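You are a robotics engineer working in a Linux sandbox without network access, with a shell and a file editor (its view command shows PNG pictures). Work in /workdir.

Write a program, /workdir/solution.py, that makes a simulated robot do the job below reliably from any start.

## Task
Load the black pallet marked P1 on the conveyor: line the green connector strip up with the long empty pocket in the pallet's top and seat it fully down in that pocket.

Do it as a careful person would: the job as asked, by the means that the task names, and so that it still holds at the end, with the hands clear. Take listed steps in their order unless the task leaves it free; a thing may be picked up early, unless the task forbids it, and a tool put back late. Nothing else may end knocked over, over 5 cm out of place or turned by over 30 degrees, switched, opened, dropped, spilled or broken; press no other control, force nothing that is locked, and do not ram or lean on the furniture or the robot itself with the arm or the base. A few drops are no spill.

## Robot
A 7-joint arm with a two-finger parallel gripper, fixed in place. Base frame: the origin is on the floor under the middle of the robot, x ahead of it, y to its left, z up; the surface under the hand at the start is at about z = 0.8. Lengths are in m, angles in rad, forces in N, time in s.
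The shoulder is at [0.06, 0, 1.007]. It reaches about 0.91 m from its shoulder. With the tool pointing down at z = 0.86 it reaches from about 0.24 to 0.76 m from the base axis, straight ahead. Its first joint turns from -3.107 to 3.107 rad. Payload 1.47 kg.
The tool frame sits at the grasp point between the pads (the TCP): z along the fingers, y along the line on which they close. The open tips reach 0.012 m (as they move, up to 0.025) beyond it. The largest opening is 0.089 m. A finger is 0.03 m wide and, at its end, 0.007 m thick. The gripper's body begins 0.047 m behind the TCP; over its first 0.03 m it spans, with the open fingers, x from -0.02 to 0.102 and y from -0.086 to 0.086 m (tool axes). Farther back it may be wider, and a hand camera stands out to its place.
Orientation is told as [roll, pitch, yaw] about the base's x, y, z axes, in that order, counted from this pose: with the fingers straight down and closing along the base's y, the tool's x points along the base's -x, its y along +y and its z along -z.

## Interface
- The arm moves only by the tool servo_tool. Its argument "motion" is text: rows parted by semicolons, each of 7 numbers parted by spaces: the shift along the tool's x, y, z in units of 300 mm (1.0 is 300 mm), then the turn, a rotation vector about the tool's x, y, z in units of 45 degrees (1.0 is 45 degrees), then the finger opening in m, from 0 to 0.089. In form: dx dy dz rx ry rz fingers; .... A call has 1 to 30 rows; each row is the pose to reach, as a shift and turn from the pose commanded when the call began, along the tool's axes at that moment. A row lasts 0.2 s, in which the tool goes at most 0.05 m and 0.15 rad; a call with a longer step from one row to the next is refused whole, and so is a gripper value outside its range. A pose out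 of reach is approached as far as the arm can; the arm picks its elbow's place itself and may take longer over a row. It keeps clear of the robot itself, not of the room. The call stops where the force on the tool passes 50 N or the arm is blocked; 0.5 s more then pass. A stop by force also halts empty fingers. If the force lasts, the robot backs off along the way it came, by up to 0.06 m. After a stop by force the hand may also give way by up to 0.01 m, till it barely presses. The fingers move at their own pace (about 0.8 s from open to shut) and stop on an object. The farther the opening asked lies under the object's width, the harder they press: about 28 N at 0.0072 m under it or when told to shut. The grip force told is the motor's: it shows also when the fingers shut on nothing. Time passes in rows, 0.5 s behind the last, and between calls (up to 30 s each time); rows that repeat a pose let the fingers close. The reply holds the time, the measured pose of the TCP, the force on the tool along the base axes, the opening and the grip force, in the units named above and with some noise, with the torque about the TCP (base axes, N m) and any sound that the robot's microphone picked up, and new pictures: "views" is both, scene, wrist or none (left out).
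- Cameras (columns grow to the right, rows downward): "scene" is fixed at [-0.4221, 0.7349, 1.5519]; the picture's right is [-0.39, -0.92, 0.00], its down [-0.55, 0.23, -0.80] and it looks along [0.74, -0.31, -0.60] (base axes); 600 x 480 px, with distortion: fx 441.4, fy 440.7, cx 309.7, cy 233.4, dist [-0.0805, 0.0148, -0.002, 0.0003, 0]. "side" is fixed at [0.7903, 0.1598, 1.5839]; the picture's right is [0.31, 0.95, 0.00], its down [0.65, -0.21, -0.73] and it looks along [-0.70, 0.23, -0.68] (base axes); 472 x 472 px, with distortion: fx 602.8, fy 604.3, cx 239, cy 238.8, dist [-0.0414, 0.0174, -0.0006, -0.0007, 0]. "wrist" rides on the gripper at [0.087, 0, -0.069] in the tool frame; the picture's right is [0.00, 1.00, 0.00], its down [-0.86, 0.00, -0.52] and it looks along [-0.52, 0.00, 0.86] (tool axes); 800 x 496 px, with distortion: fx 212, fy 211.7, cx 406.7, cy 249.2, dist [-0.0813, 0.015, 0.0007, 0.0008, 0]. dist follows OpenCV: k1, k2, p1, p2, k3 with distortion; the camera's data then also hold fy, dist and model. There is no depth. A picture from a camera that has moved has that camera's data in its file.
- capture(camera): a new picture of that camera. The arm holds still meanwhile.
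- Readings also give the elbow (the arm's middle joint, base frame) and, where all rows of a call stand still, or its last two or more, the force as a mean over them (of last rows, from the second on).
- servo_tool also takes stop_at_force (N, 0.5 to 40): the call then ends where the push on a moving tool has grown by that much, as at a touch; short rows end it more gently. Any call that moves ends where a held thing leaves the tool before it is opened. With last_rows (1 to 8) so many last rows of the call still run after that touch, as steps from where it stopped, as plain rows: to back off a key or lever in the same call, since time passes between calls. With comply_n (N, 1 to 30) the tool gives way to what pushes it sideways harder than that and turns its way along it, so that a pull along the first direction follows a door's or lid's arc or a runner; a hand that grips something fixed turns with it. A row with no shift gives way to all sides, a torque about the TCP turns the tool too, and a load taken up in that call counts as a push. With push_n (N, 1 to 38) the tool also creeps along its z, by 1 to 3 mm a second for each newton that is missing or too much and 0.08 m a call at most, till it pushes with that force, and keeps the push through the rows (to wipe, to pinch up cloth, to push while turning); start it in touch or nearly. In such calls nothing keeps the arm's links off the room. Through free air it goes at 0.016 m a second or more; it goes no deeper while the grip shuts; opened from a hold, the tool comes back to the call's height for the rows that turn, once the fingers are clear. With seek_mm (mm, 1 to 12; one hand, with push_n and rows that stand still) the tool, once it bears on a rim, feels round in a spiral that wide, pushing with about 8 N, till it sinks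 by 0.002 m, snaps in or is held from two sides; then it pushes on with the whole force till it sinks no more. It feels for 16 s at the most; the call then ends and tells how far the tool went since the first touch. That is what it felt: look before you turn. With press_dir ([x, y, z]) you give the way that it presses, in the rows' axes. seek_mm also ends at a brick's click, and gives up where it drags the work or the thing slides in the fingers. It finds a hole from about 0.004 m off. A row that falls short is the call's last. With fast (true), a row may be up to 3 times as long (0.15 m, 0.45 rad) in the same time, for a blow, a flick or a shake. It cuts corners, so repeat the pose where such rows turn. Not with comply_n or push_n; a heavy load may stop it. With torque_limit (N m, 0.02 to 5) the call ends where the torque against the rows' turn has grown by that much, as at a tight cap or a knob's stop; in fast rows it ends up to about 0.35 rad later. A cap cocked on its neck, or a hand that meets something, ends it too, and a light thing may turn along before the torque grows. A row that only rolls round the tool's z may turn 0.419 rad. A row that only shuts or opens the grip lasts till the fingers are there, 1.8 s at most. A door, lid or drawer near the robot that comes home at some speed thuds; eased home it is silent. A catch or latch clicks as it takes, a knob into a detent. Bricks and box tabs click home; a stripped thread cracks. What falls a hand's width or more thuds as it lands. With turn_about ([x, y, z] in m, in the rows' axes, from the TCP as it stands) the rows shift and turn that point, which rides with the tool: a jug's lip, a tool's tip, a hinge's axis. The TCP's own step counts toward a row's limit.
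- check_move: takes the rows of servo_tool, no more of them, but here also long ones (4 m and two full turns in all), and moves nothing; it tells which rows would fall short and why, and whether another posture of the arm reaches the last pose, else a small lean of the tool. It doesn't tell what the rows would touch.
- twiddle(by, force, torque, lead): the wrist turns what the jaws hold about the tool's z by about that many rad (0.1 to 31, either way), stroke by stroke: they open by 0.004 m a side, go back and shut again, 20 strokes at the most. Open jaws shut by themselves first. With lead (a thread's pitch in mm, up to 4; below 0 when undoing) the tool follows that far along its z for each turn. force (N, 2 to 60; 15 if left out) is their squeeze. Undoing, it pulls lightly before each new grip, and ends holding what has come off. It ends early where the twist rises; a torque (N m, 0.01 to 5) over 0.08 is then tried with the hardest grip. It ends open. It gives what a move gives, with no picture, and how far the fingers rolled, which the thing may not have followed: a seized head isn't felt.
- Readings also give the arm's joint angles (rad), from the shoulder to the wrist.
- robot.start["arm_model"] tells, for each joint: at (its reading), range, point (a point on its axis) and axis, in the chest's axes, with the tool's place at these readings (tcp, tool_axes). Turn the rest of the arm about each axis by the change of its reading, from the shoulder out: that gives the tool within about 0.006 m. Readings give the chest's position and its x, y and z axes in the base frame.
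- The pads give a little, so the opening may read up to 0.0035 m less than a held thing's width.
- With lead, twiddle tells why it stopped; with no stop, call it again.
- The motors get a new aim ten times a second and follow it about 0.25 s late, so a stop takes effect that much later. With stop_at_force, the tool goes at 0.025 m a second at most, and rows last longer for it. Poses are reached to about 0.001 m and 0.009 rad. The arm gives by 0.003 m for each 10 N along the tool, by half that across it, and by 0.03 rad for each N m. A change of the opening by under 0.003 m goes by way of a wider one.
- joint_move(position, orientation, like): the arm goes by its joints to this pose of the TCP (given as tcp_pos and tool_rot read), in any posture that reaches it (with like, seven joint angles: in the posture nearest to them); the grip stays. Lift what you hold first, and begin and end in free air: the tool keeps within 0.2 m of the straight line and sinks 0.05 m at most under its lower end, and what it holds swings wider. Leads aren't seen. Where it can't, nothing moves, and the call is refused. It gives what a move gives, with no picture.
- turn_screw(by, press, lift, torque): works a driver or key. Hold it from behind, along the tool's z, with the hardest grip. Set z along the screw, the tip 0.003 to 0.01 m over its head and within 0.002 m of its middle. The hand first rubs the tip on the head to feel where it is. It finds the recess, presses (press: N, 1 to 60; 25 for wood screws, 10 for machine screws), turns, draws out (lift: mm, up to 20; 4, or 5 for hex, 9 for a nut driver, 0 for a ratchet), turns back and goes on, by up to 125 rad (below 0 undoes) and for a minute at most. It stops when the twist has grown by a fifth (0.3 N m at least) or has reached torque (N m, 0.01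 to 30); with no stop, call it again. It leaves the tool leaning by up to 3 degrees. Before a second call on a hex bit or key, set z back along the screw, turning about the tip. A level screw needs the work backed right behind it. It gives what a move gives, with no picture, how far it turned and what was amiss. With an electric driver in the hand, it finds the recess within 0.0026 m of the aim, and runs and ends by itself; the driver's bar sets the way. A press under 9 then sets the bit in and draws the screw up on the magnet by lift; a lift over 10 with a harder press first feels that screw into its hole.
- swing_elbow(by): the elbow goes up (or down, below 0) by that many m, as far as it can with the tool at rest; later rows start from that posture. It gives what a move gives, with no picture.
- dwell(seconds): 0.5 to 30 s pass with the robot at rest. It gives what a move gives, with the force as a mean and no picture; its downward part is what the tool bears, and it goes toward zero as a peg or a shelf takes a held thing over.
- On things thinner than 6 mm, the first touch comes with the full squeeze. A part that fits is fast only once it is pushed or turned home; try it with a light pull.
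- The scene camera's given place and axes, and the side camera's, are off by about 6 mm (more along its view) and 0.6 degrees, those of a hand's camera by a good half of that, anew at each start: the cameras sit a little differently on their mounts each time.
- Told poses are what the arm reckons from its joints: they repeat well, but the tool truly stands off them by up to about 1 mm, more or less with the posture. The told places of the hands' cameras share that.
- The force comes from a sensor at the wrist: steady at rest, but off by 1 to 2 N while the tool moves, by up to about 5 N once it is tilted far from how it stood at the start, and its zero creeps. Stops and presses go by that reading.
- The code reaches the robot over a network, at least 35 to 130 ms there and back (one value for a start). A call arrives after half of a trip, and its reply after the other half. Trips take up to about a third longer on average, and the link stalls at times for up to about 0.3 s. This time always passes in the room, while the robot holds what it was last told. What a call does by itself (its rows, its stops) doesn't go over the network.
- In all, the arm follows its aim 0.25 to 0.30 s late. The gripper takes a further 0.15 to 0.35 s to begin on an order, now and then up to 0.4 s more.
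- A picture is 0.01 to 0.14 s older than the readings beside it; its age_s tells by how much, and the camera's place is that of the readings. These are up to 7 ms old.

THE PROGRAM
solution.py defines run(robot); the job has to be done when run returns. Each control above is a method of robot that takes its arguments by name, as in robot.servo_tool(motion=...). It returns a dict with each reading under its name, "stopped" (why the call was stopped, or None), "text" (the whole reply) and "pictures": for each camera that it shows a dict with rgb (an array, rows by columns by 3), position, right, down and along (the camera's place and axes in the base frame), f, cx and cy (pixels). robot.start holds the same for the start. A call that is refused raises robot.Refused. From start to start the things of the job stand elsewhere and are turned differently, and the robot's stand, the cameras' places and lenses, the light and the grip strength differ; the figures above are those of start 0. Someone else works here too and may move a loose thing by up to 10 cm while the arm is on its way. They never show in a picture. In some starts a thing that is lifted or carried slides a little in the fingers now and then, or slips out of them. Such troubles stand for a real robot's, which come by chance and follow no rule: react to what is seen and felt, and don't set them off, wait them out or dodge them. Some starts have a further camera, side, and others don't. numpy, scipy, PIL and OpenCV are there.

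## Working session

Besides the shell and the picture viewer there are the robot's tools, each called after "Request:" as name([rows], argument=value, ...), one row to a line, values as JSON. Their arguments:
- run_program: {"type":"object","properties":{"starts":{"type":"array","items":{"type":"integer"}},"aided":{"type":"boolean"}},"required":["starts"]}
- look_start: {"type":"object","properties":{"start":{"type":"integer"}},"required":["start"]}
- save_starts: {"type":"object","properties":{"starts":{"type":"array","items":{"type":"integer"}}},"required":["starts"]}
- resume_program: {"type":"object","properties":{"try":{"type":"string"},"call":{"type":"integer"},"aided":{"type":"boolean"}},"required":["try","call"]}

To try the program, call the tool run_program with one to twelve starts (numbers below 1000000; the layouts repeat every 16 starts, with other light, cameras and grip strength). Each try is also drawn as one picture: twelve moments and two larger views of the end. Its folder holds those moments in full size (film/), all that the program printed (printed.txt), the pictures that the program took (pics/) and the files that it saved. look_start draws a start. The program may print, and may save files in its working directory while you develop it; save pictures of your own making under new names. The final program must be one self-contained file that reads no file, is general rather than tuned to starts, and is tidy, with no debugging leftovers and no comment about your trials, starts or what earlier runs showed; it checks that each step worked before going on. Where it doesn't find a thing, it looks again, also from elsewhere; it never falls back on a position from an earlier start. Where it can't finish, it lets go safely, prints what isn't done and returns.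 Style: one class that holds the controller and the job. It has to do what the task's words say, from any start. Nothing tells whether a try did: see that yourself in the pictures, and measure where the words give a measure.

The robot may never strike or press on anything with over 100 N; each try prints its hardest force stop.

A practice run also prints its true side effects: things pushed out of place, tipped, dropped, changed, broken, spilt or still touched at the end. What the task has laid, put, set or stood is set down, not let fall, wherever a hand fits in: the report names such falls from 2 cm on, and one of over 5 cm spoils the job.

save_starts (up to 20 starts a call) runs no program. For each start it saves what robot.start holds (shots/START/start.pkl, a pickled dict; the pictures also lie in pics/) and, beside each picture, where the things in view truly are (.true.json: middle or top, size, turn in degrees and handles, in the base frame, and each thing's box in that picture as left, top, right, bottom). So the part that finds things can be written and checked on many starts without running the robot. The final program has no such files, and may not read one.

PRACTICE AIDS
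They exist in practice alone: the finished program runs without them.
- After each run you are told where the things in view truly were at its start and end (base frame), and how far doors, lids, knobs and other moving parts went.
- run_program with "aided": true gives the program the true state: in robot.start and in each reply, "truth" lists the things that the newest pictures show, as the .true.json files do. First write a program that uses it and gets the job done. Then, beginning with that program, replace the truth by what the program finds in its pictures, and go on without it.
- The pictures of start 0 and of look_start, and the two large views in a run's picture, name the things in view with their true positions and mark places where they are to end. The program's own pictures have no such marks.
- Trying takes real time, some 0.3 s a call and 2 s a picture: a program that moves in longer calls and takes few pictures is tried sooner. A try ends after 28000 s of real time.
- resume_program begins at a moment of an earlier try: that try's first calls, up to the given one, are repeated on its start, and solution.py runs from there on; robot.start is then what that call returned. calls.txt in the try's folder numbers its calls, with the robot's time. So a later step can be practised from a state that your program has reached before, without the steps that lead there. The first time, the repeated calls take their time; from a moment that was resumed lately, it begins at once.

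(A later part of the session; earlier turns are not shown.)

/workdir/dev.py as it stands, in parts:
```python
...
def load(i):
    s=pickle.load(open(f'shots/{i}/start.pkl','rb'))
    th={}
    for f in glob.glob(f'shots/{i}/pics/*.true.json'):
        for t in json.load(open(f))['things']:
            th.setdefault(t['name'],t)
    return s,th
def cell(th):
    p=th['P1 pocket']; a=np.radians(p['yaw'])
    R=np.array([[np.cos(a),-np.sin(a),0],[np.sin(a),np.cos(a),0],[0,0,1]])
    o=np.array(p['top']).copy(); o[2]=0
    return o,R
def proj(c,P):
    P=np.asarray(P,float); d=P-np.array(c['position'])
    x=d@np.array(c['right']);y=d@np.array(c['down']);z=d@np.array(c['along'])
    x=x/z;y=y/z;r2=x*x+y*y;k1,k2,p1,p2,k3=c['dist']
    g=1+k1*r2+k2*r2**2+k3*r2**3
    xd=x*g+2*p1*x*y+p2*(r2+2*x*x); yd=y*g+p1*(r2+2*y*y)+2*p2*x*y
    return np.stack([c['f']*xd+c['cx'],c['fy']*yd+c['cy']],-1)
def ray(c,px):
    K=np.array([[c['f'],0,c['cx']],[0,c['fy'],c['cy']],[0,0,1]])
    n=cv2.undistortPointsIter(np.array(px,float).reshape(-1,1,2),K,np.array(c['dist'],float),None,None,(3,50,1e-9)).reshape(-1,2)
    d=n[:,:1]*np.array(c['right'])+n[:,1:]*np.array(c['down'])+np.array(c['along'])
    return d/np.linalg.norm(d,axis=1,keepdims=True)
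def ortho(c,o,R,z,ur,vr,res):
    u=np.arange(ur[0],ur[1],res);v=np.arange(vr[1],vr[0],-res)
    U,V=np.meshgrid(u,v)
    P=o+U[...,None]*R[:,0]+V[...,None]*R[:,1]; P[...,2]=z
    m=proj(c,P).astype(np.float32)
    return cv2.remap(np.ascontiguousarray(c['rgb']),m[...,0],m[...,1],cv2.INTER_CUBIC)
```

View /tmp/o.png

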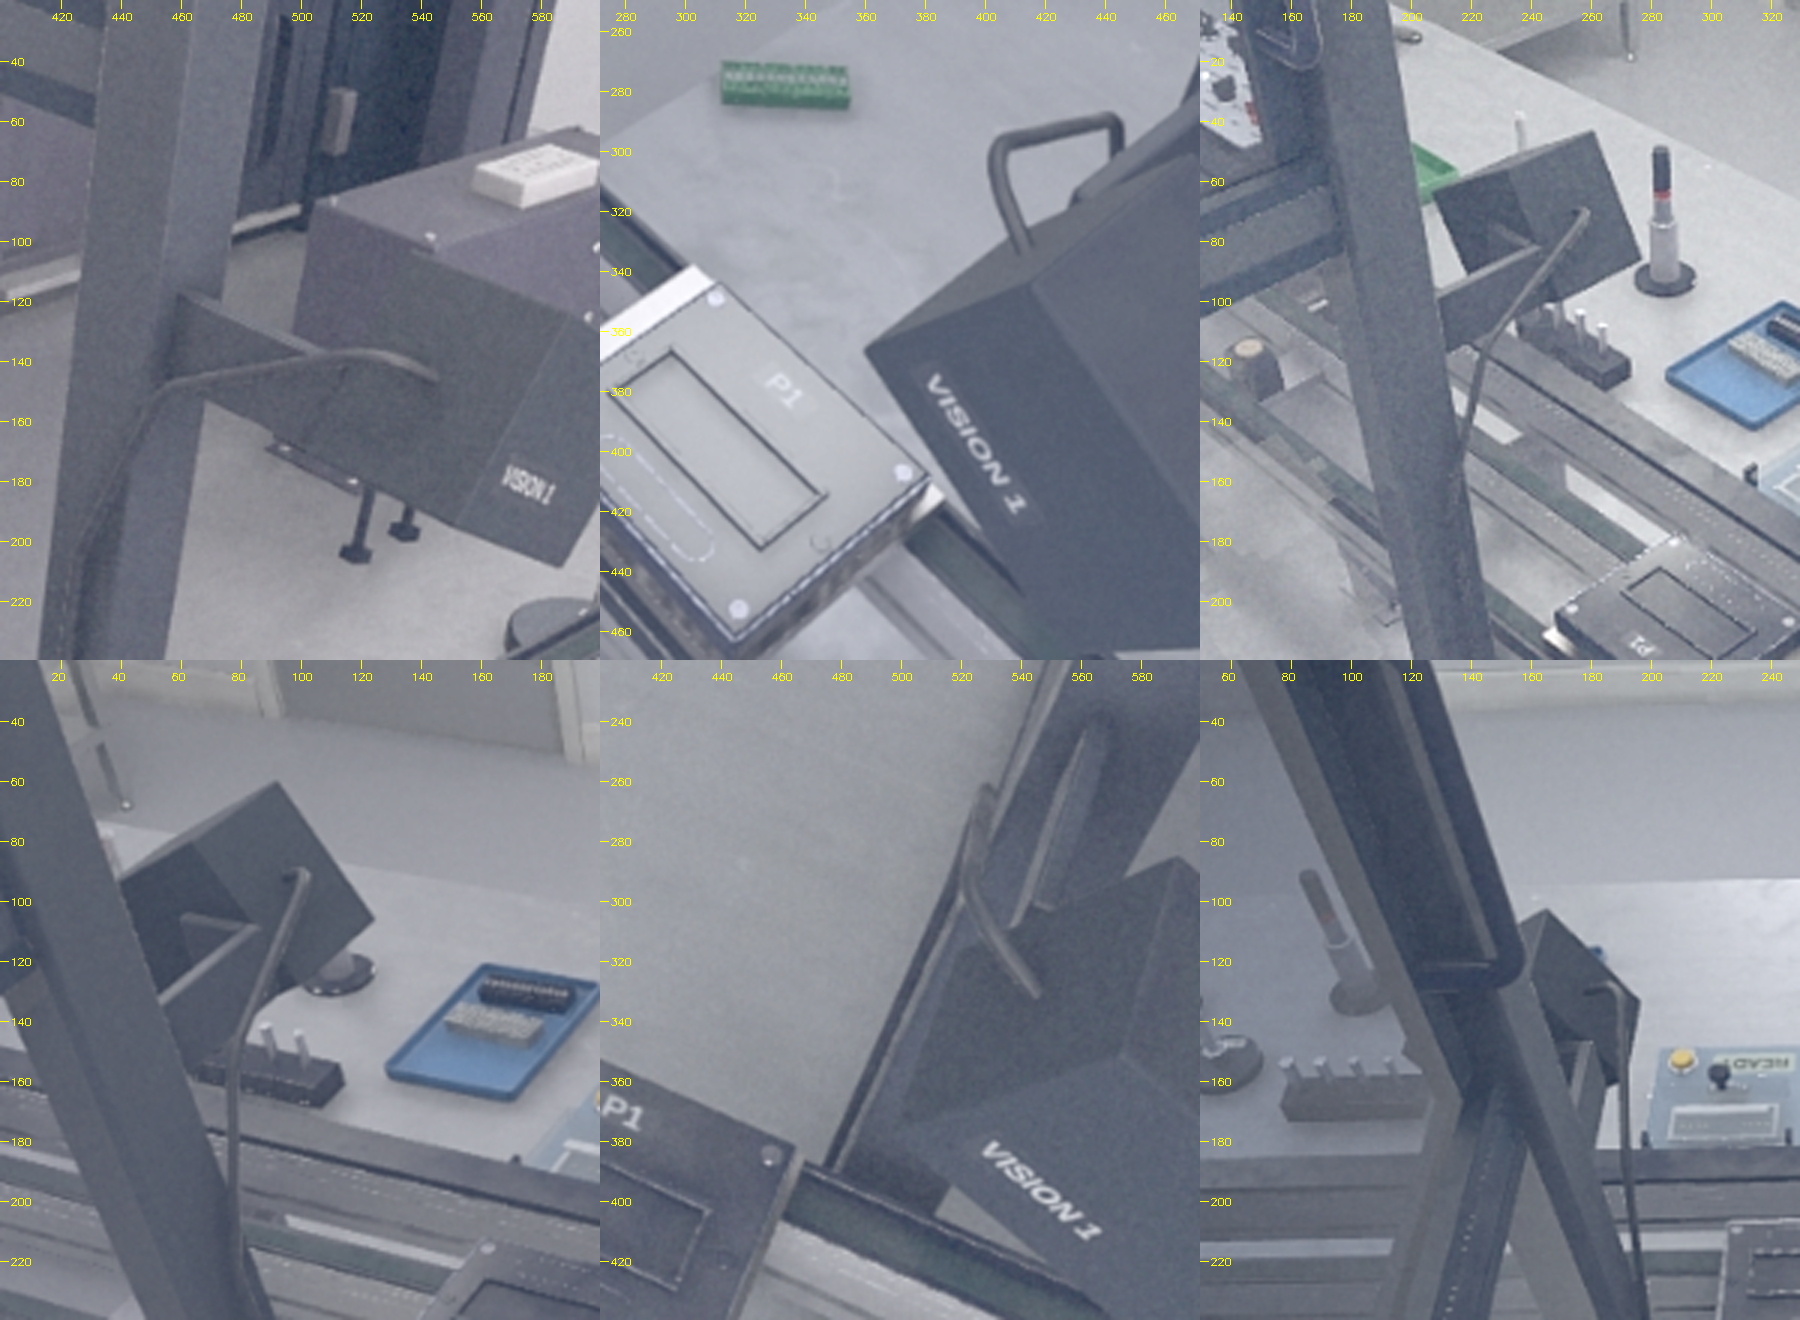

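Request:
save_starts(starts=[16,17,18,19,20,21,22,23,24,25,26,27,28,29,30,31,1000,2001,30002,400003])

```text
shots/16: start.pkl, pics/000_scene.true.json, pics/000_wrist.true.json, pics/000_side.true.json
shots/17: start.pkl, pics/000_scene.true.json, pics/000_wrist.true.json, pics/000_side.true.json
shots/18: start.pkl, pics/000_scene.true.json, pics/000_wrist.true.json, pics/000_side.true.json
shots/19: start.pkl, pics/000_scene.true.json, pics/000_wrist.true.json, pics/000_side.true.json
shots/20: start.pkl, pics/000_scene.true.json, pics/000_wrist.true.json, pics/000_side.true.json
shots/21: start.pkl, pics/000_scene.true.json, pics/000_wrist.true.json, pics/000_side.true.json
shots/22: start.pkl, pics/000_scene.true.json, pics/000_wrist.true.json, pics/000_side.true.json
shots/23: start.pkl, pics/000_scene.true.json, pics/000_wrist.true.json, pics/000_side.true.json
shots/24: start.pkl, pics/000_scene.true.json, pics/000_wrist.true.json, pics/000_side.true.json
shots/25: start.pkl, pics/000_scene.true.json, pics/000_wrist.true.json, pics/000_side.true.json
shots/26: start.pkl, pics/000_scene.true.json, pics/000_wrist.true.json, pics/000_side.true.json
shots/27: start.pkl, pics/000_scene.true.json, pics/000_wrist.true.json, pics/000_side.true.json
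shots/28: start.pkl, pics/000_scene.true.json, pics/000_wrist.true.json, pics/000_side.true.json
shots/29: start.pkl, pics/000_scene.true.json, pics/000_wrist.true.json, pics/000_side.true.json
shots/30: start.pkl, pics/000_scene.true.json, pics/000_wrist.true.json, pics/000_side.true.json
shots/31: start.pkl, pics/000_scene.true.json, pics/000_wrist.true.json, pics/000_side.true.json
shots/1000: start.pkl, pics/000_scene.true.json, pics/000_wrist.true.json, pics/000_side.true.json
shots/2001: start.pkl, pics/000_scene.true.json, pics/000_wrist.true.json, pics/000_side.true.json
shots/30002: start.pkl, pics/000_scene.true.json, pics/000_wrist.true.json, pics/000_side.true.json
shots/400003: start.pkl, pics/000_scene.true.json, pics/000_wrist.true.json, pics/000_side.true.json
```

```bash
cd /workdir; cat >> dev.py <<'E'
def tri(obs):
    A=np.zeros((3,3));b=np.zeros(3);L=[]
    for i,c,px in obs:
        s,th=load(i);o,R=cell(th);cam=s['pictures'][c]
        d=ray(cam,px)[0]@R;p=(np.array(cam['position'])-o)@R
        M=np.eye(3)-np.outer(d,d);A+=M;b+=M@p;L.append((M,p))
    X=np.linalg.solve(A,b)
    return X.round(3),[round(float(np.linalg.norm(M@(X-p))),3) for M,p in L]
E
python3 -c "
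from dev import *
def P(x0,y0,X,Y): return (x0+(X%600)/3-.5,y0+(Y%660)/3-.5)
s14=lambda X,Y:(14,'scene',P(400,20,X,Y)); s5=lambda X,Y:(5,'side',P(272,250,X,Y)); s4=lambda X,Y:(4,'scene',P(130,0,X,Y)); s15=lambda X,Y:(15,'scene',P(0,20,X,Y)); s7=lambda X,Y:(7,'scene',P(400,220,X,Y)); s1=lambda X,Y:(1,'scene',P(50,20,X,Y))
print('cable root',tri([s14(437,378),s5(1025,250),s4(1570,215),s15(285,877),s7(1037,995),s1(1585,990)]))
print('box corner low near',tri([s14(455,527),s5(865,350),s4(1641,260),s15(375,918),s7(905,1125),s1(1640,1000)]))
print('box corner top near',tri([s14(570,317),s5(1030,283),s4(1592,131),s15(277,782),s7(1120,1055)]))
print('cable bend post',tri([s14(165,388),s5(1112,120),s4(1490,345),s15(240,1045),s7(985,790)]))
print('cable bend out',tri([s14(370,357),s5(997,150),s4(1580,212),s15(303,875),s7(970,890)]))
for i in [16,17,18,26,1000,2001,30002,400003]:
    s,th=load(i);o,R=cell(th);print(i,i%16,o,th['connector strip']['centre'],th['connector strip']['yaw'],s['tcp_pos'],s['pictures']['scene']['position'],s['pictures']['scene']['f'],s['pictures']['wrist']['f'],s['pictures']['wrist']['dist'])
for i in range(16):
    s,th=load(i);o,R=cell(th)
    print(i,{n:np.round((np.array(t['centre'])-o)@R,3).tolist() for n,t in th.items() if 'centre' in t and n!='connector strip'})
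"
```

```text
cable root (array([ 0.116, -0.018,  1.237]), [0.006, 0.003, 0.014, 0.004, 0.015, 0.01])
box corner low near (array([ 0.095, -0.052,  1.199]), [0.004, 0.002, 0.012, 0.005, 0.011, 0.011])
box corner top near (array([ 0.134, -0.051,  1.268]), [0.008, 0.002, 0.012, 0.002, 0.013])
cable bend post (array([0.083, 0.08 , 1.2  ]), [0.005, 0.0, 0.009, 0.002, 0.013])
cable bend out (array([ 0.09 , -0.003,  1.247]), [0.007, 0.001, 0.012, 0.002, 0.014])
16 0 [0.444 0.386 0.   ] [0.054, 0.659, 0.807] -63.0 [0.112, 0.3753, 1.2479] [-0.7614  0.5882  1.7558] 609.6 212.0 [-0.0813  0.015   0.0007  0.0008  0.    ]
17 1 [0.374 0.528 0.   ] [0.163, 0.752, 0.807] -10.0 [0.2955, 0.1242, 1.2113] [-0.4915  0.6159  1.5347] 547.3 212.0 [-0.0813  0.015   0.0007  0.0008  0.    ]
18 2 [ 0.588 -0.341  0.   ] [0.629, 0.047, 0.807] -100.0 [0.2814, 0.1529, 1.2917] [-0.0549 -0.5826  1.5016] 552.4 212.0 [-0.0813  0.015   0.0007  0.0008  0.    ]
26 10 [0.48  0.422 0.   ] [-0.006, 0.795, 0.807] 138.0 [0.2899, 0.136, 1.2121] [-0.3709  1.0683  1.5091] 403.4 212.0 [-0.0813  0.015   0.0007  0.0008  0.    ]
1000 8 [0.374 0.457 0.   ] [0.128, 0.579, 0.807] -38.0 [0.2868, 0.363, 1.2099] [-0.3614  0.7401  1.491 ] 464.6 212.0 [-0.0813  0.015   0.0007  0.0008  0.    ]
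2001 1 [0.374 0.528 0.   ] [0.163, 0.752, 0.807] -10.0 [-0.1066, 0.3768, 1.2219] [0.5221 0.0626 1.71  ] 609.6 212.0 [-0.0813  0.015   0.0007  0.0008  0.    ]
30002 2 [ 0.588 -0.341  0.   ] [0.629, 0.047, 0.807] -100.0 [0.2043, -0.3149, 1.2233] [ 0.5535 -0.778   1.5805] 609.6 212.0 [-0.0813  0.015   0.0007  0.0008  0.    ]
400003 3 [0.445 0.528 0.   ] [0.163, 0.611, 0.807] -13.0 [0.0453, 0.4096, 1.2086] [0.8248 0.343  1.5454] 609.6 212.0 [-0.0813  0.015   0.0007  0.0008  0.    ]
0 {'left end switch plunger': [-0.211, 0.008, 0.954], 'press lever': [-0.102, -0.325, 1.114], 'workpiece pallet': [-0.007, 0.007, 0.959], 'press ram': [-0.141, -0.359, 0.995]}
1 {'press lever': [-0.103, -0.325, 1.114], 'press ram': [-0.143, -0.359, 0.995]}
2 {'left end switch plunger': [-0.213, 0.008, 0.954]}
3 {'left end switch plunger': [-0.213, 0.008, 0.954], 'workpiece pallet': [-0.008, 0.007, 0.959]}
4 {'press lever': [-0.103, -0.325, 1.114], 'workpiece pallet': [-0.008, 0.006, 0.959], 'press ram': [-0.143, -0.359, 0.995]}
5 {'left end switch plunger': [-0.212, 0.008, 0.954]}
6 {'left end switch plunger': [-0.212, 0.008, 0.954]}
7 {'left end switch plunger': [-0.213, 0.008, 0.954], 'workpiece pallet': [-0.008, 0.007, 0.959]}
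8 {'left end switch plunger': [-0.213, 0.008, 0.954]}
9 {'left end switch plunger': [-0.213, 0.008, 0.954]}
10 {'press lever': [-0.103, -0.325, 1.114]}
11 {'press lever': [-0.102, -0.325, 1.114], 'workpiece pallet': [-0.007, 0.007, 0.959], 'press ram': [-0.142, -0.359, 0.995]}
12 {'left end switch plunger': [-0.211, 0.008, 0.954], 'workpiece pallet': [-0.007, 0.007, 0.959]}
13 {'left end switch plunger': [-0.213, 0.008, 0.954]}
14 {'workpiece pallet': [-0.008, 0.006, 0.959], 'press lever': [-0.103, -0.325, 1.114]}
15 {'press lever': [-0.103, -0.325, 1.114]}
```

```bash
cd /workdir; cat > base_explore.py <<'E'
import pickle
import numpy as np
from scipy.spatial.transform import Rotation as Rot
R0=np.diag([-1.,1.,-1.])
def wrap(a): return (a+np.pi)%(2*np.pi)-np.pi
def Rz(a): return Rot.from_euler('z',a).as_matrix()
def ori(h,pitch=0,roll=0):
    # h: heading of the tool's x
    return Rz(h+np.pi)@R0@Rot.from_euler('YX',[pitch,roll]).as_matrix()
class X:
    def __init__(s,robot):
        s.r=robot;s.last=robot.start;s.open=0.089;s.log=[]
    def pose(s):
        return np.array(s.last['tcp_pos']),Rot.from_euler('xyz',s.last['tool_rot']).as_matrix()@R0
    def go(s,p,h,pitch=0,roll=0,w=None,step=0.04,**kw):
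        if w is not None: s.open=w
        p=np.array(p,float)
        p0,Ra=s.pose()
        h0=np.arctan2(Ra[1,0],Ra[0,0])
        az0=np.arctan2(p0[1],p0[0]-.06);az1=np.arctan2(p[1],p[0]-.06)
        j7=s.last['joint angles'][6]
        q0=j7+wrap(az0-h0-j7); q1=wrap(az1-h)
        dh=wrap(az1-az0)-(q1-q0)
        t0=Rot.from_matrix(ori(h0).T@Ra).as_rotvec(); t1=Rot.from_matrix(ori(h).T@ori(h,pitch,roll)).as_rotvec()
        n=int(max(np.linalg.norm(p-p0)/step,(abs(dh)+np.linalg.norm(t1-t0))/.13,1)+.999)
        poses=[(p0+(p-p0)*k/n,ori(h0+dh*k/n)@Rot.from_rotvec(t0+(t1-t0)*k/n).as_matrix()) for k in range(1,n+1)]
        ref=(p0,Ra)
        while poses:
            ch,poses=poses[:20],poses[20:]
            rows=[]
            for a,b in ch:
                rows.append(' '.join('%.5f'%v for v in [*(ref[1].T@(a-ref[0])/.3),*(Rot.from_matrix(ref[1].T@b).as_rotvec()/(np.pi/4)),s.open]))
            s.last=s.r.servo_tool(motion=';'.join(rows),views='none',**kw)
            ref=ch[-1]
            if s.last['stopped']: print('STOP',s.last['stopped']);break
        pp,RR=s.pose()
        print('go',p.round(4),'err',((pp-p)*1000).round(1),Rot.from_matrix(RR.T@ori(h,pitch,roll)).as_rotvec().round(4),'j',s.last['joint angles'],'F',s.last['force'],'w',s.last['width'],s.last['grip_force'],'t',s.last['time_s'])
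    def grip(s,w):
        s.open=w
        s.last=s.r.servo_tool(motion=';'.join(['0 0 0 0 0 0 %.4f'%w]*2),views='none')
        print('grip',w,s.last['width'],s.last['grip_force'],s.last['force'],s.last['time_s'])
    def snap(s,name,cams=('wrist',)):
        for c in cams:
            r=s.r.capture(camera=c)
            s.log.append((name,c,r,s.last))
    def save(s):
        pickle.dump((s.r.start,s.log),open('log.pkl','wb'))
E
cp base_explore.py solution.py; cat >> solution.py <<'E'
def run(robot):
    x=X(robot)
    T={t['name']:t for t in robot.start['truth']}
    a=np.radians(T['P1 pocket']['yaw']);o=np.array(T['P1 pocket']['top']);o[2]=0
    C=lambda u,v,z:o+Rz(a)@[u,v,z]
    try:
        x.go(C(-.2,.15,1.2),a)
        x.snap('high',('wrist','scene','side'))
        print(x.log[-1][2]['text']);print(x.log[-1][2].keys())
        x.go(C(-.1,0,1.1),a); x.snap('p1',('wrist','scene','side'))
        x.go(C(-.08,0,1.04),a); x.snap('p2',('wrist','scene','side'))
        x.go(C(-.04,0,1.02),a); x.snap('p3')
        x.go(C(-.04,-.04,1.03),a+.8); x.snap('p4')
        x.go(C(-.04,.04,1.03),a-.8); x.snap('p5')
        x.go(C(-.1,.0,1.06),a)
        S=T['connector strip'];c=np.array(S['centre']);h=np.radians(S['yaw'])
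        if np.cos(h-a)<0:h+=np.pi
        x.go([c[0],c[1],1.06],h); x.snap('s1')
        x.go([c[0],c[1],.9],h,w=.05); x.snap('s2',('wrist','scene','side'))
        x.go([c[0],c[1],.85],h); x.snap('s3')
        x.go([c[0],c[1],.83],h); x.snap('s4')
        x.grip(0); x.snap('s5',('wrist','scene','side'))
        x.go([c[0],c[1],.87],h)
        x.grip(0)
        x.go([c[0],c[1],.82],h,stop_at_force=4,step=.004);print(x.last['text'])
        x.go([c[0],c[1],.87],h)
        print(robot.check_move(motion='1 0 0 0 0 0 0.05;2 0 0 0 0 0 .05'))
    finally:
        x.save()
E
```

```text
(no output)
```

Request:
run_program(starts=[0], aided=true)

```text
start 0: the program ran to its end; ended at 34 s after 38 calls; force stops 0; side effects: connector is still touched; picture: runs/003_start0/film.png
truly, at the start (base frame, m): connector strip middle [0.054, 0.659, 0.807], turned -63.0 degrees; P1 pocket top [0.444, 0.386, 0.98], turned 45.0 degrees; left end switch plunger middle [0.289, 0.242, 0.954], slid to -0.0 (shut 0.0, open 0.004); press lever middle [0.602, 0.084, 1.114], turned to -0.0 degrees (shut 0.0, open 100.0); workpiece pallet middle [0.434, 0.386, 0.959], turned 45.0 degrees; press ram middle [0.598, 0.032, 0.995], slid to 0.0 (shut 0.0, open 0.052)
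truly, at the end (base frame, m): connector strip middle [0.054, 0.658, 0.849], turned -63.0 degrees; P1 pocket top [0.444, 0.386, 0.98], turned 45.0 degrees
truly, parts that move: left end switch plunger slides from 0 (shut) to 4 (open) mm: -0 at the start, -0 to -0 on the way, -0 at the end; press lever turns from 0 (shut) to 100 (open) degrees: -0 at the start, -0 to -0 on the way, -0 at the end; press ram slides from 0 (shut) to 52 (open) mm: 0 at the start, 0 to 0 on the way, 0 at the end; tester lid turns from 0 (shut) to 100 (open) degrees: -0 at the start, -0 to -0 on the way, -0 at the end; test button slides from 0 (shut) to 4 (open) mm: -0 at the start, -0 to -0 on the way, -0 at the end
 [0.054 0.659 1.06 ] err [ 5.8 -8.4  0.1] [-0.      0.001  -0.0264] j [1.433, 0.922, 0.59, 0.438, -0.478, 1.841, -0.337] F [0.3, 0.3, -0.6] w 0.0888 0.1 t 20.9
go [0.054 0.659 0.9  ] err [-0.3 -0.1 -0.6] [ 0.002   0.002  -0.0004] j [1.192, 0.829, 0.656, 1.168, -0.49, 1.295, -0.225] F [0.4, 0.0, -0.5] w 0.05 0.1 t 22.8
go [0.054 0.659 0.85 ] err [-0.4  0.1  0.1] [-0.003  -0.003  -0.0004] j [1.182, 0.873, 0.637, 1.244, -0.51, 1.183, -0.208] F [0.4, 0.1, 0.5] w 0.05 0.0 t 23.9
go [0.054 0.659 0.83 ] err [ 0.3  0.  -1. ] [-0.003  -0.003  -0.0004] j [1.18, 0.895, 0.625, 1.265, -0.522, 1.14, -0.202] F [0.2, 0.4, 0.2] w 0.05 0.0 t 25.6
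grip 0 0.03 27.9 [0.2, 0.0, 0.1] 27.1
go [0.054 0.659 0.87 ] err [ 0.6 -0.2  0.1] [ 0.002   0.002  -0.0004] j [1.189, 0.852, 0.637, 1.216, -0.497, 1.227, -0.218] F [0.5, 0.0, -0.5] w 0.03 27.9 t 28.4
grip 0 0.03 28.1 [0.2, 0.0, -0.4] 29.4
STOP stopped in row 13: the force on the tool changed by as much as was asked; the commanded pose now lies on the row's line, as far along as the tool got
go [0.054 0.659 0.82 ] err [0.  0.6 8.7] [-0.003  -0.003   0.0006] j [1.187, 0.895, 0.618, 1.262, -0.515, 1.138, -0.206] F [-0.3, -0.3, 0.6] w 0.03 28.2 t 32.5
time_s: 32.5
tcp_pos: [0.054, 0.6596, 0.8287]
tool_rot: [-0.003, 0.003, -1.099]
force: [-0.3, -0.3, 0.6]
ft_torque: [-0.02, -0.05, 0.0]
width: 0.03
grip_force: 28.2
joint angles: [1.187, 0.895, 0.618, 1.262, -0.515, 1.138, -0.206]
elbow: [0.1279, 0.2481, 1.1571]
joints allow a turn about the tool's z of: [3.665, -2.967]
chest position: [0.0, 0.0002, 1.0071]
chest axes: [[1.0, 0.0, 0.0], [0.0, 1.0, 0.0], [0.0, 0.0, 1.0]]
stopped in row 13: the force on the tool changed by as much as was asked; the commanded pose now lies on the row's line, as far along as the tool got
go [0.054 0.659 0.87 ] err [-0.7 -0.5  0.1] [-0.006  -0.005   0.0016] j [1.185, 0.846, 0.635, 1.225, -0.487, 1.216, -0.223] F [-0.2, -0.3, -0.6] w 0.03 28.3 t 33.5
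{'stopped': None, 'text': 'would fall short: row 1, 2 (row 1: the arm is stretched; short by 0.237 m and 0.0 rad; no clear posture reaches the last pose from here)', 'would fall short': 'row 1, 2 (row 1: the arm is stretched; short by 0.237 m and 0.0 rad; no clear posture reaches the last pose from here)', 'truth': [{'name': 'connector strip', 'centre': [0.054, 0.658, 0.849], 'size': [0.088, 0.03, 0.015], 'yaw': -63.0, 'tilt': 0, 'foot_top_z': [0.841, 0.856]}, {'name': 'P1 pocket', 'top': [0.444, 0.386, 0.98], 'size': [0.091, 0.033], 'yaw': 45.0}], 'pictures': {}}
```

```bash
cd /workdir; ls runs/003_start0 runs/003_start0/pics; cat runs/003_start0/printed.txt | head -40
```

```text
runs/003_start0:
calls.txt
film
film.png
log.pkl
pics
printed.txt
solution.py

runs/003_start0/pics:
000_scene.json
000_scene.png
000_side.json
000_side.png
000_wrist.json
000_wrist.png
002_wrist.json
002_wrist.png
003_scene.json
003_scene.png
004_side.json
004_side.png
006_wrist.json
006_wrist.png
007_scene.json
007_scene.png
008_side.json
008_side.png
010_wrist.json
010_wrist.png
011_scene.json
011_scene.png
012_side.json
012_side.png
014_wrist.json
014_wrist.png
016_wrist.json
016_wrist.png
019_wrist.json
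019_wrist.png
023_wrist.json
023_wrist.png
025_wrist.json
025_wrist.png
026_scene.json
026_scene.png
027_side.json
027_side.png
029_wrist.json
029_wrist.png
031_wrist.json
031_wrist.png
033_wrist.json
033_wrist.png
034_scene.json
034_scene.png
035_side.json
035_side.png
go [0.1965 0.3506 1.2   ] err [ 0.1 -0.1  0.3] [ 0.005  -0.      0.0022] j [0.517, -0.293, 0.525, 1.613, 0.145, 1.784, 0.267] F [0.3, 0.3, -0.2] w 0.0888 0.1 t 4.4
taken
dict_keys(['stopped', 'text', 'taken', 'truth', 'pictures'])
go [0.3733 0.3153 1.1   ] err [-1.3  0.7 -0.3] [-0.002   0.004  -0.0018] j [0.401, -0.117, 0.36, 1.78, 0.044, 1.475, -0.03] F [0.1, 0.2, -0.3] w 0.0888 0.1 t 7.2
go [0.3874 0.3294 1.04  ] err [1.1 0.2 0.3] [-0.002  -0.     -0.0018] j [0.405, -0.052, 0.37, 1.885, 0.021, 1.306, -0.014] F [0.0, 0.3, -0.1] w 0.0888 0.0 t 9.2
go [0.4157 0.3577 1.02  ] err [ 0.6 -0.5 -0.2] [-0.002  -0.     -0.0018] j [0.421, 0.096, 0.384, 1.782, -0.037, 1.271, 0.03] F [0.3, 0.0, 0.4] w 0.0888 0.0 t 10.4
go [0.444  0.3294 1.03  ] err [-0.2 -0.2  0.2] [ 0.004  -0.005   0.0042] j [0.346, 0.091, 0.382, 1.759, -0.033, 1.292, -0.855] F [-0.1, -0.5, -0.1] w 0.0888 0.1 t 12.4
go [0.3874 0.386  1.03  ] err [-0.7  0.2 -0.1] [ 0.005  0.    -0.003] j [0.503, 0.103, 0.389, 1.745, -0.044, 1.306, 0.918] F [0.1, 0.2, 0.4] w 0.0888 0.0 t 15.7
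go [0.3733 0.3153 1.06  ] err [ 1.  -0.3 -0.8] [-0.002  -0.003   0.0002] j [0.438, -0.129, 0.323, 1.911, 0.044, 1.349, -0.037] F [0.1, 0.2, -0.1] w 0.0888 0.0 t 17.8
go [0.054 0.659 1.06 ] err [ 5.8 -8.4  0.1] [-0.      0.001  -0.0264] j [1.433, 0.922, 0.59, 0.438, -0.478, 1.841, -0.337] F [0.3, 0.3, -0.6] w 0.0888 0.1 t 20.9
go [0.054 0.659 0.9  ] err [-0.3 -0.1 -0.6] [ 0.002   0.002  -0.0004] j [1.192, 0.829, 0.656, 1.168, -0.49, 1.295, -0.225] F [0.4, 0.0, -0.5] w 0.05 0.1 t 22.8
go [0.054 0.659 0.85 ] err [-0.4  0.1  0.1] [-0.003  -0.003  -0.0004] j [1.182, 0.873, 0.637, 1.244, -0.51, 1.183, -0.208] F [0.4, 0.1, 0.5] w 0.05 0.0 t 23.9
go [0.054 0.659 0.83 ] err [ 0.3  0.  -1. ] [-0.003  -0.003  -0.0004] j [1.18, 0.895, 0.625, 1.265, -0.522, 1.14, -0.202] F [0.2, 0.4, 0.2] w 0.05 0.0 t 25.6
grip 0 0.03 27.9 [0.2, 0.0, 0.1] 27.1
go [0.054 0.659 0.87 ] err [ 0.6 -0.2  0.1] [ 0.002   0.002  -0.0004] j [1.189, 0.852, 0.637, 1.216, -0.497, 1.227, -0.218] F [0.5, 0.0, -0.5] w 0.03 27.9 t 28.4
grip 0 0.03 28.1 [0.2, 0.0, -0.4] 29.4
STOP stopped in row 13: the force on the tool changed by as much as was asked; the commanded pose now lies on the row's line, as far along as the tool got
go [0.054 0.659 0.82 ] err [0.  0.6 8.7] [-0.003  -0.003   0.0006] j [1.187, 0.895, 0.618, 1.262, -0.515, 1.138, -0.206] F [-0.3, -0.3, 0.6] w 0.03 28.2 t 32.5
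time_s: 32.5
tcp_pos: [0.054, 0.6596, 0.8287]
tool_rot: [-0.003, 0.003, -1.099]
force: [-0.3, -0.3, 0.6]
ft_torque: [-0.02, -0.05, 0.0]
width: 0.03
grip_force: 28.2
joint angles: [1.187, 0.895, 0.618, 1.262, -0.515, 1.138, -0.206]
elbow: [0.1279, 0.2481, 1.1571]
joints allow a turn about the tool's z of: [3.665, -2.967]
chest position: [0.0, 0.0002, 1.0071]
chest axes: [[1.0, 0.0, 0.0], [0.0, 1.0, 0.0], [0.0, 0.0, 1.0]]
stopped in row 13: the force on the tool changed by as much as was asked; the commanded pose now lies on the row's line, as far along as the tool got
go [0.054 0.659 0.87 ] err [-0.7 -0.5  0.1] [-0.006  -0.005   0.0016] j [1.185, 0.846, 0.635, 1.225, -0.487, 1.216, -0.223] F [-0.2, -0.3, -0.6] w 0.03 28.3 t 33.5
{'stopped': None, 'text': 'would fall short: row 1, 2 (row 1: the arm is stretched; short by 0.237 m and 0.0 rad; no clear posture reaches the last pose from here)', 'would fall short': 'row 1, 2 (row 1: the arm is stretched; short by 0.237 m and 0.0 rad; no clear posture reaches the last pose from here)', 'truth': [{'name': 'connector strip', 'centre': [0.054, 0.658, 0.849], 'size': [0.088, 0.03, 0.015], 'yaw': -63.0, 'tilt': 0, 'foot_top_z': [0.841, 0.856]}, {'name': 'P1 pocket', 'top': [0.444, 0.386, 0.98], 'size': [0.091, 0.033], 'yaw': 45.0}], 'pictures': {}}
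```

View /workdir/runs/003_start0/film.png

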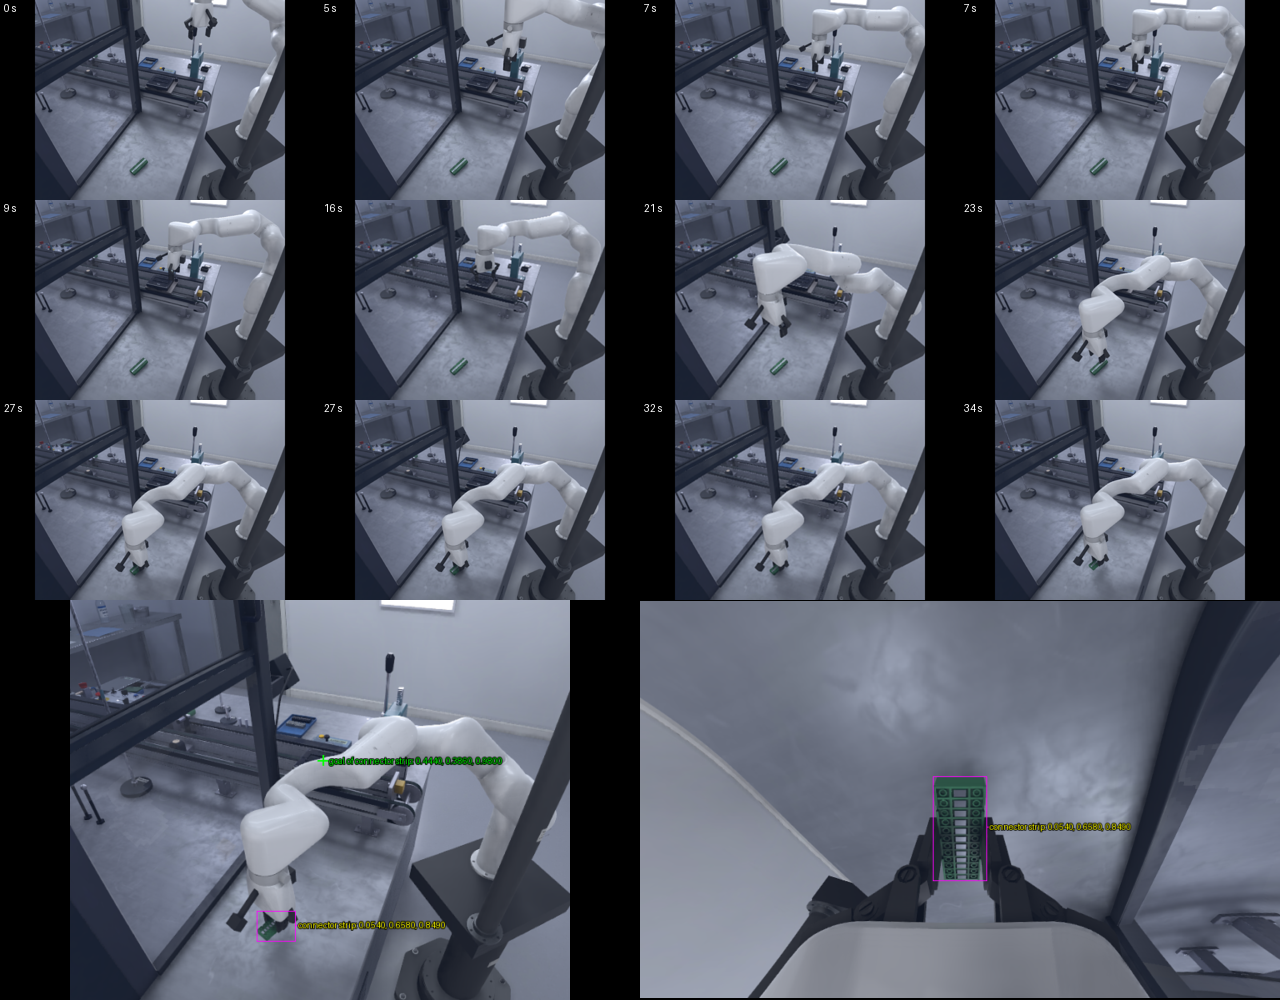

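```bash
cd /workdir; python3 -c "
from PIL import Image
import numpy as np
L=['002','006','010','014','016','019']
ims=[np.array(Image.open(f'runs/003_start0/pics/{k}_wrist.png')) for k in L]
Image.fromarray(np.vstack([np.hstack(ims[i:i+2]) for i in (0,2,4)])).save('/tmp/a.png')
L=['023','025','029','031','033']
ims=[np.array(Image.open(f'runs/003_start0/pics/{k}_wrist.png')) for k in L]
ims.append(np.array(Image.fromarray(ims[-1]).crop((300,200,500,324)).resize((800,496),Image.BICUBIC)))
Image.fromarray(np.vstack([np.hstack(ims[i:i+2]) for i in (0,2,4)])).save('/tmp/b.png')
"
```

```text
(no output)
```

View /tmp/a.png

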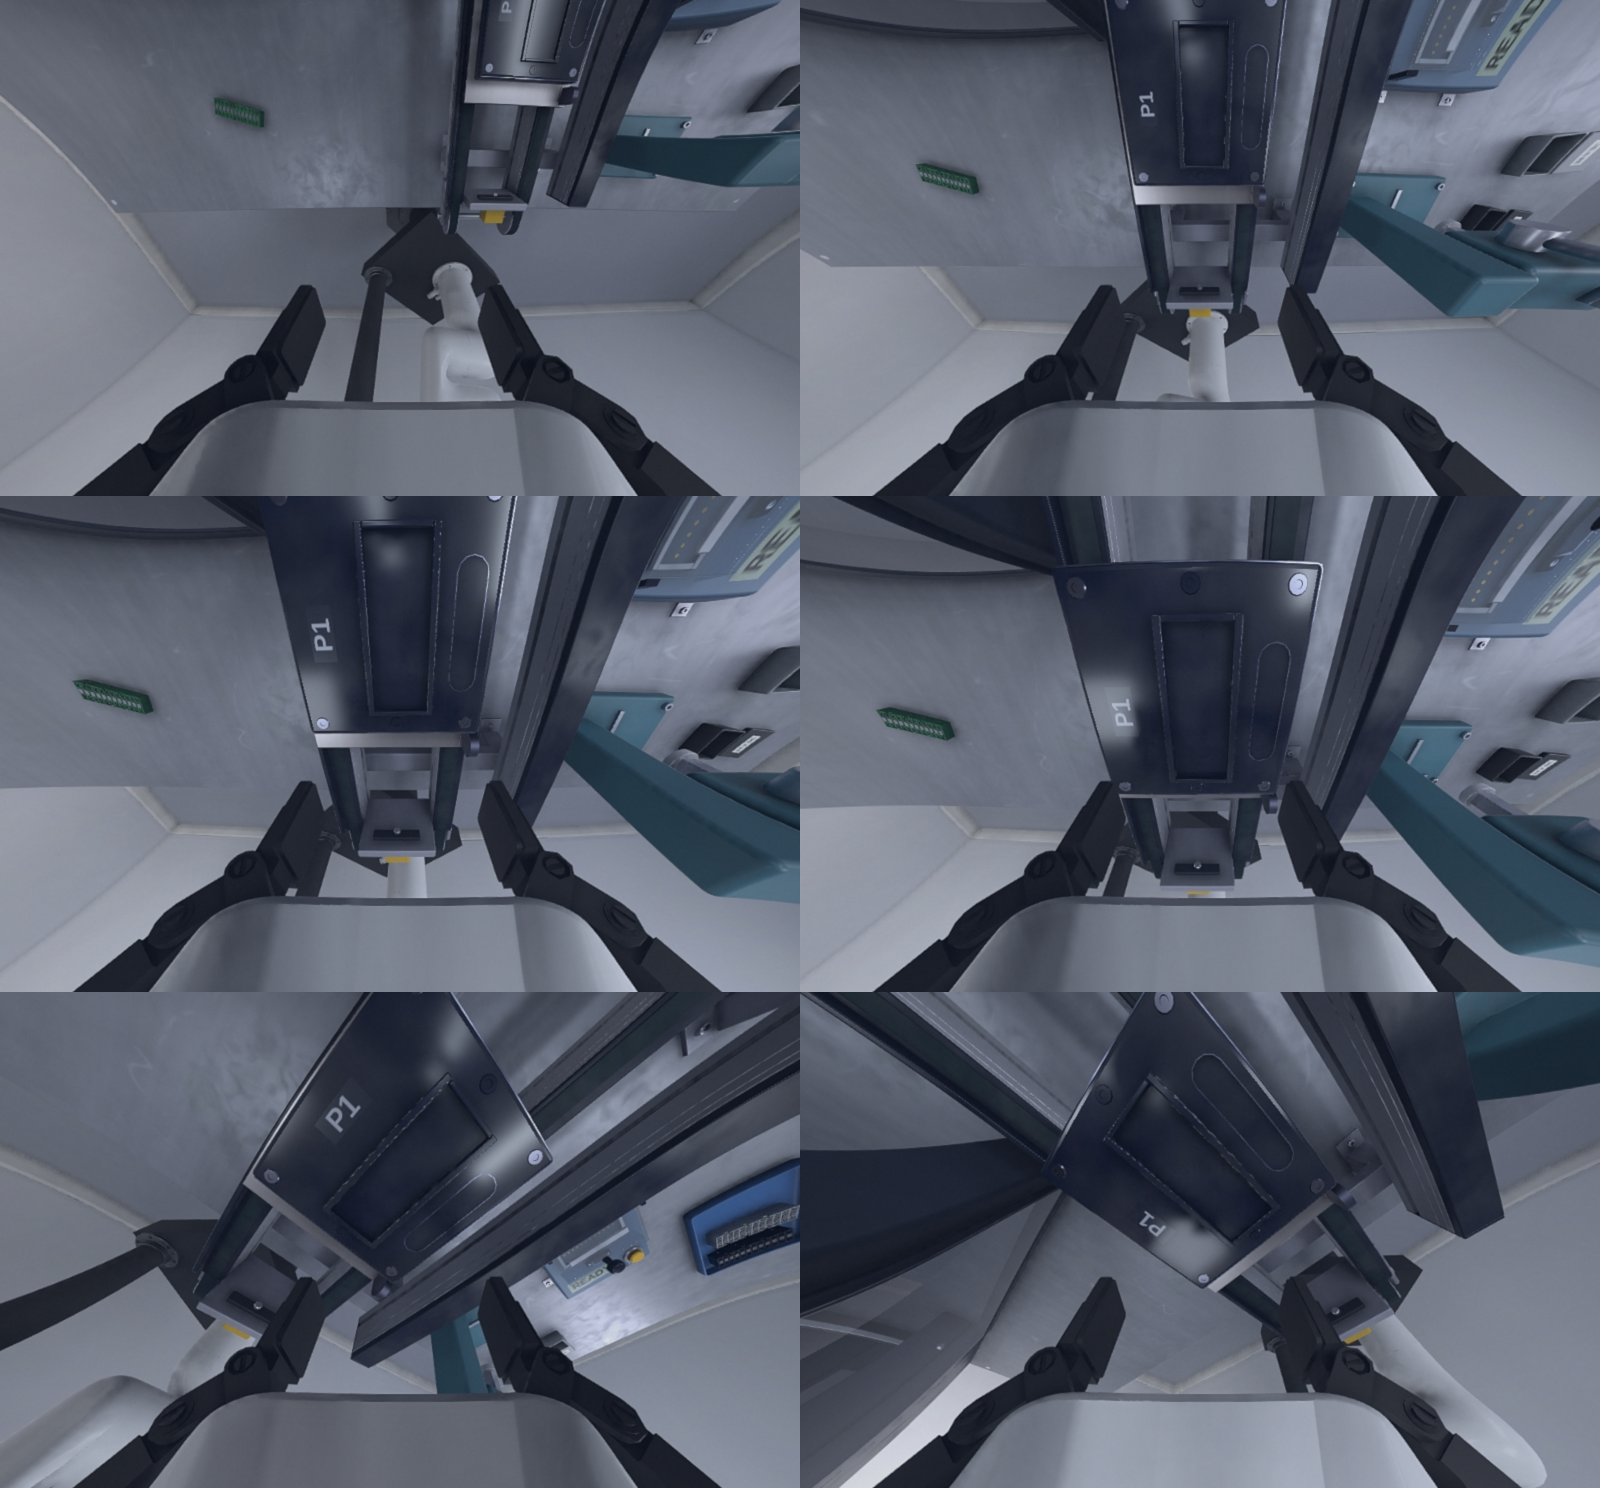

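View /tmp/b.png

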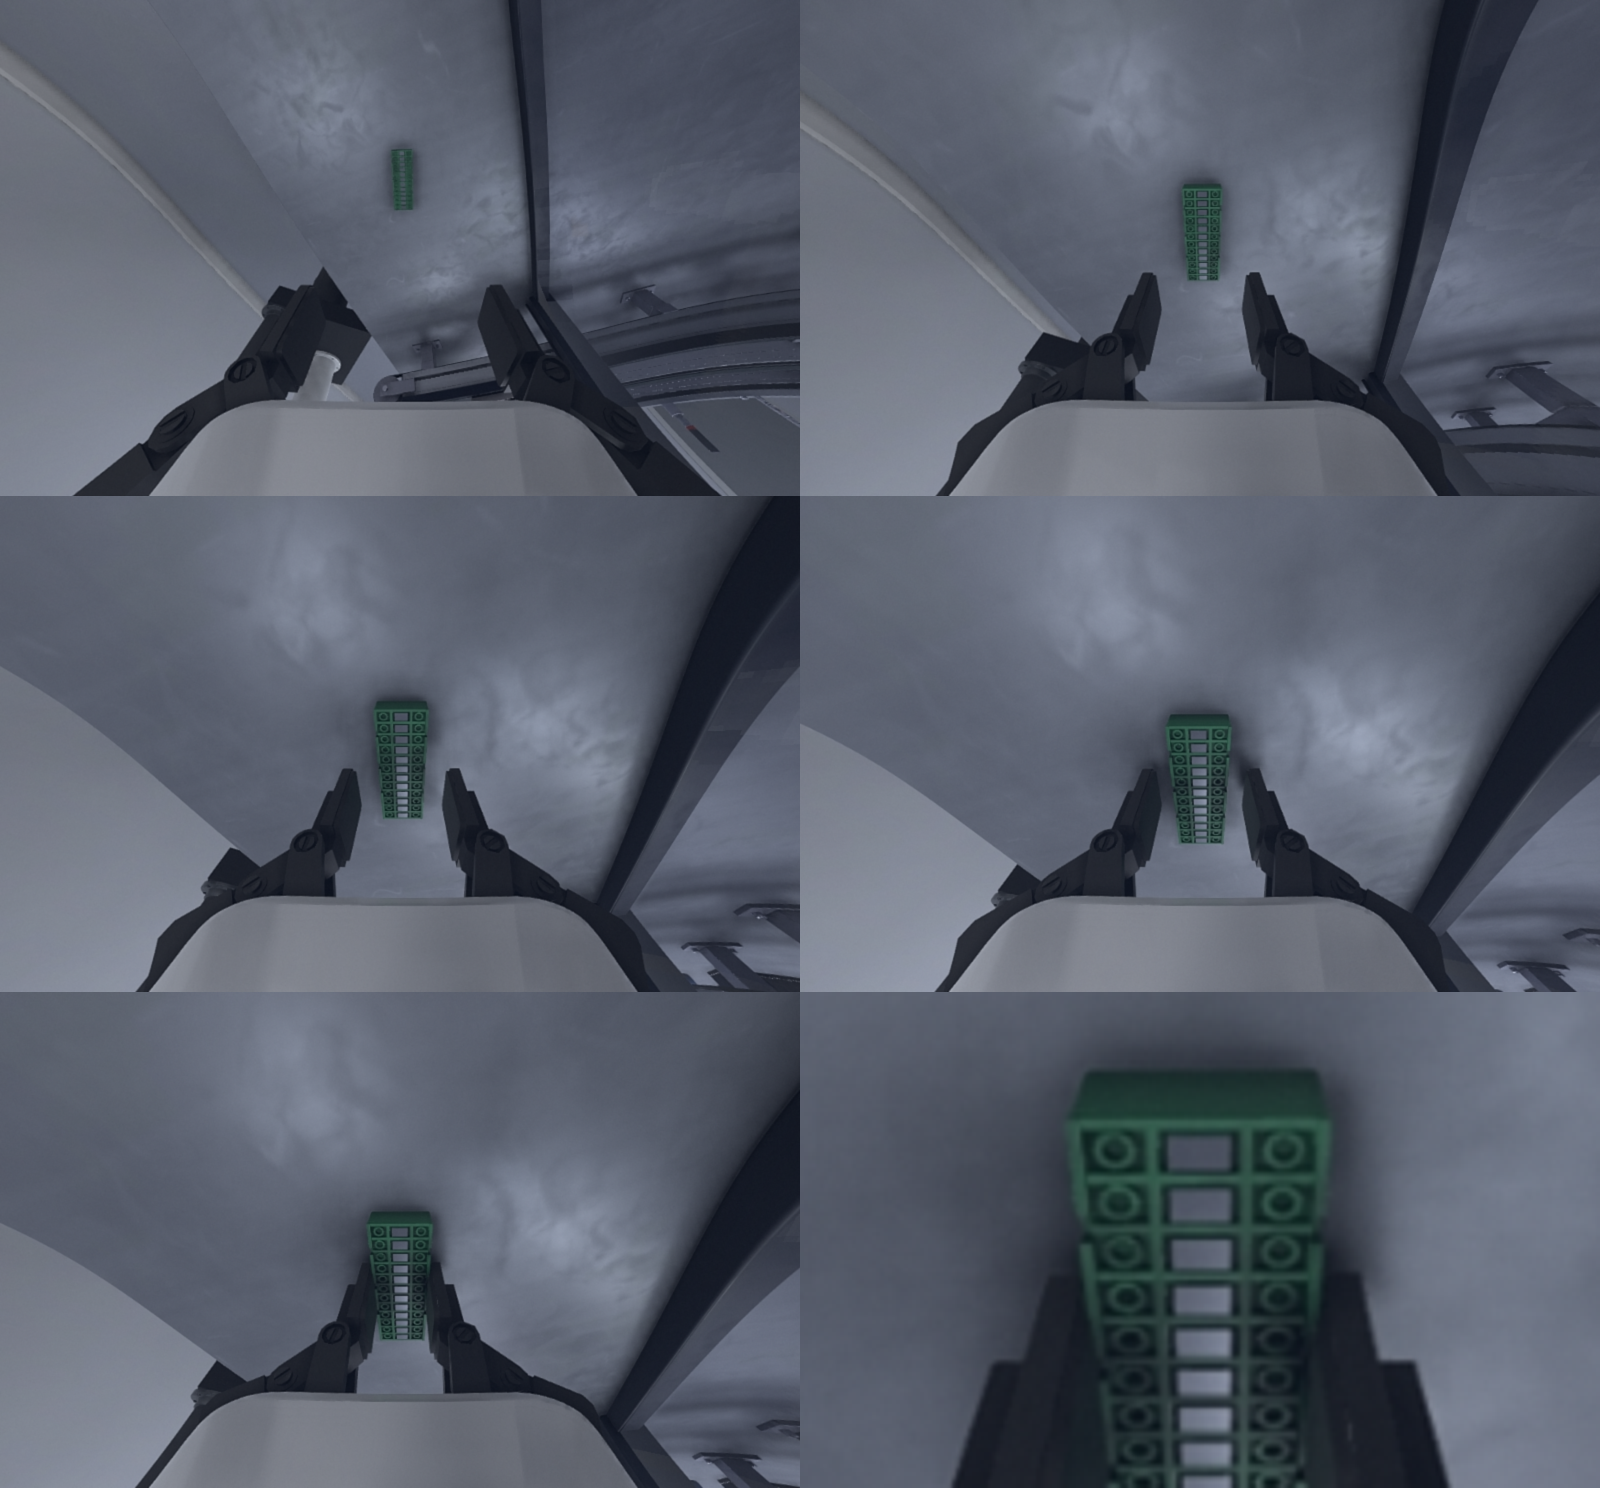

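```bash
cd /workdir; python3 -c "
from dev import *
from PIL import Image
st,log=pickle.load(open('runs/003_start0/log.pkl','rb'))
th={t['name']:t for t in st['truth']};o,R=cell(th)
ims=[]
for n,c,r,l in log:
    if c=='wrist' and n[0]=='p' or n=='high' and c=='wrist':
        im=ortho(r['pictures'][c],o,R,0.977,(-.09,.07),(-.06,.07),.00027)
        ims.append((255*(im/255.)**.55).astype(np.uint8))
Image.fromarray(np.vstack([np.hstack(ims[:3]),np.hstack(ims[3:])])).save('/tmp/o.png')
ims=[]
for n,c,r,l in log:
    if n in ('s2','s5','p2') and c!='wrist':
        im=r['pictures'][c]['rgb'];x,y=proj(r['pictures'][c],np.array(l['tcp_pos'])+[0,0,.05]).astype(int)
        im=cv2.copyMakeBorder(im,100,100,100,100,0)[y:y+200,x:x+200]
        ims.append(cv2.resize((255*(im/255.)**.7).astype(np.uint8),None,fx=3,fy=3,interpolation=cv2.INTER_CUBIC))
Image.fromarray(np.vstack([np.hstack(ims[:3]),np.hstack(ims[3:])])).save('/tmp/b.png')
"
```

```text
(no output)
```

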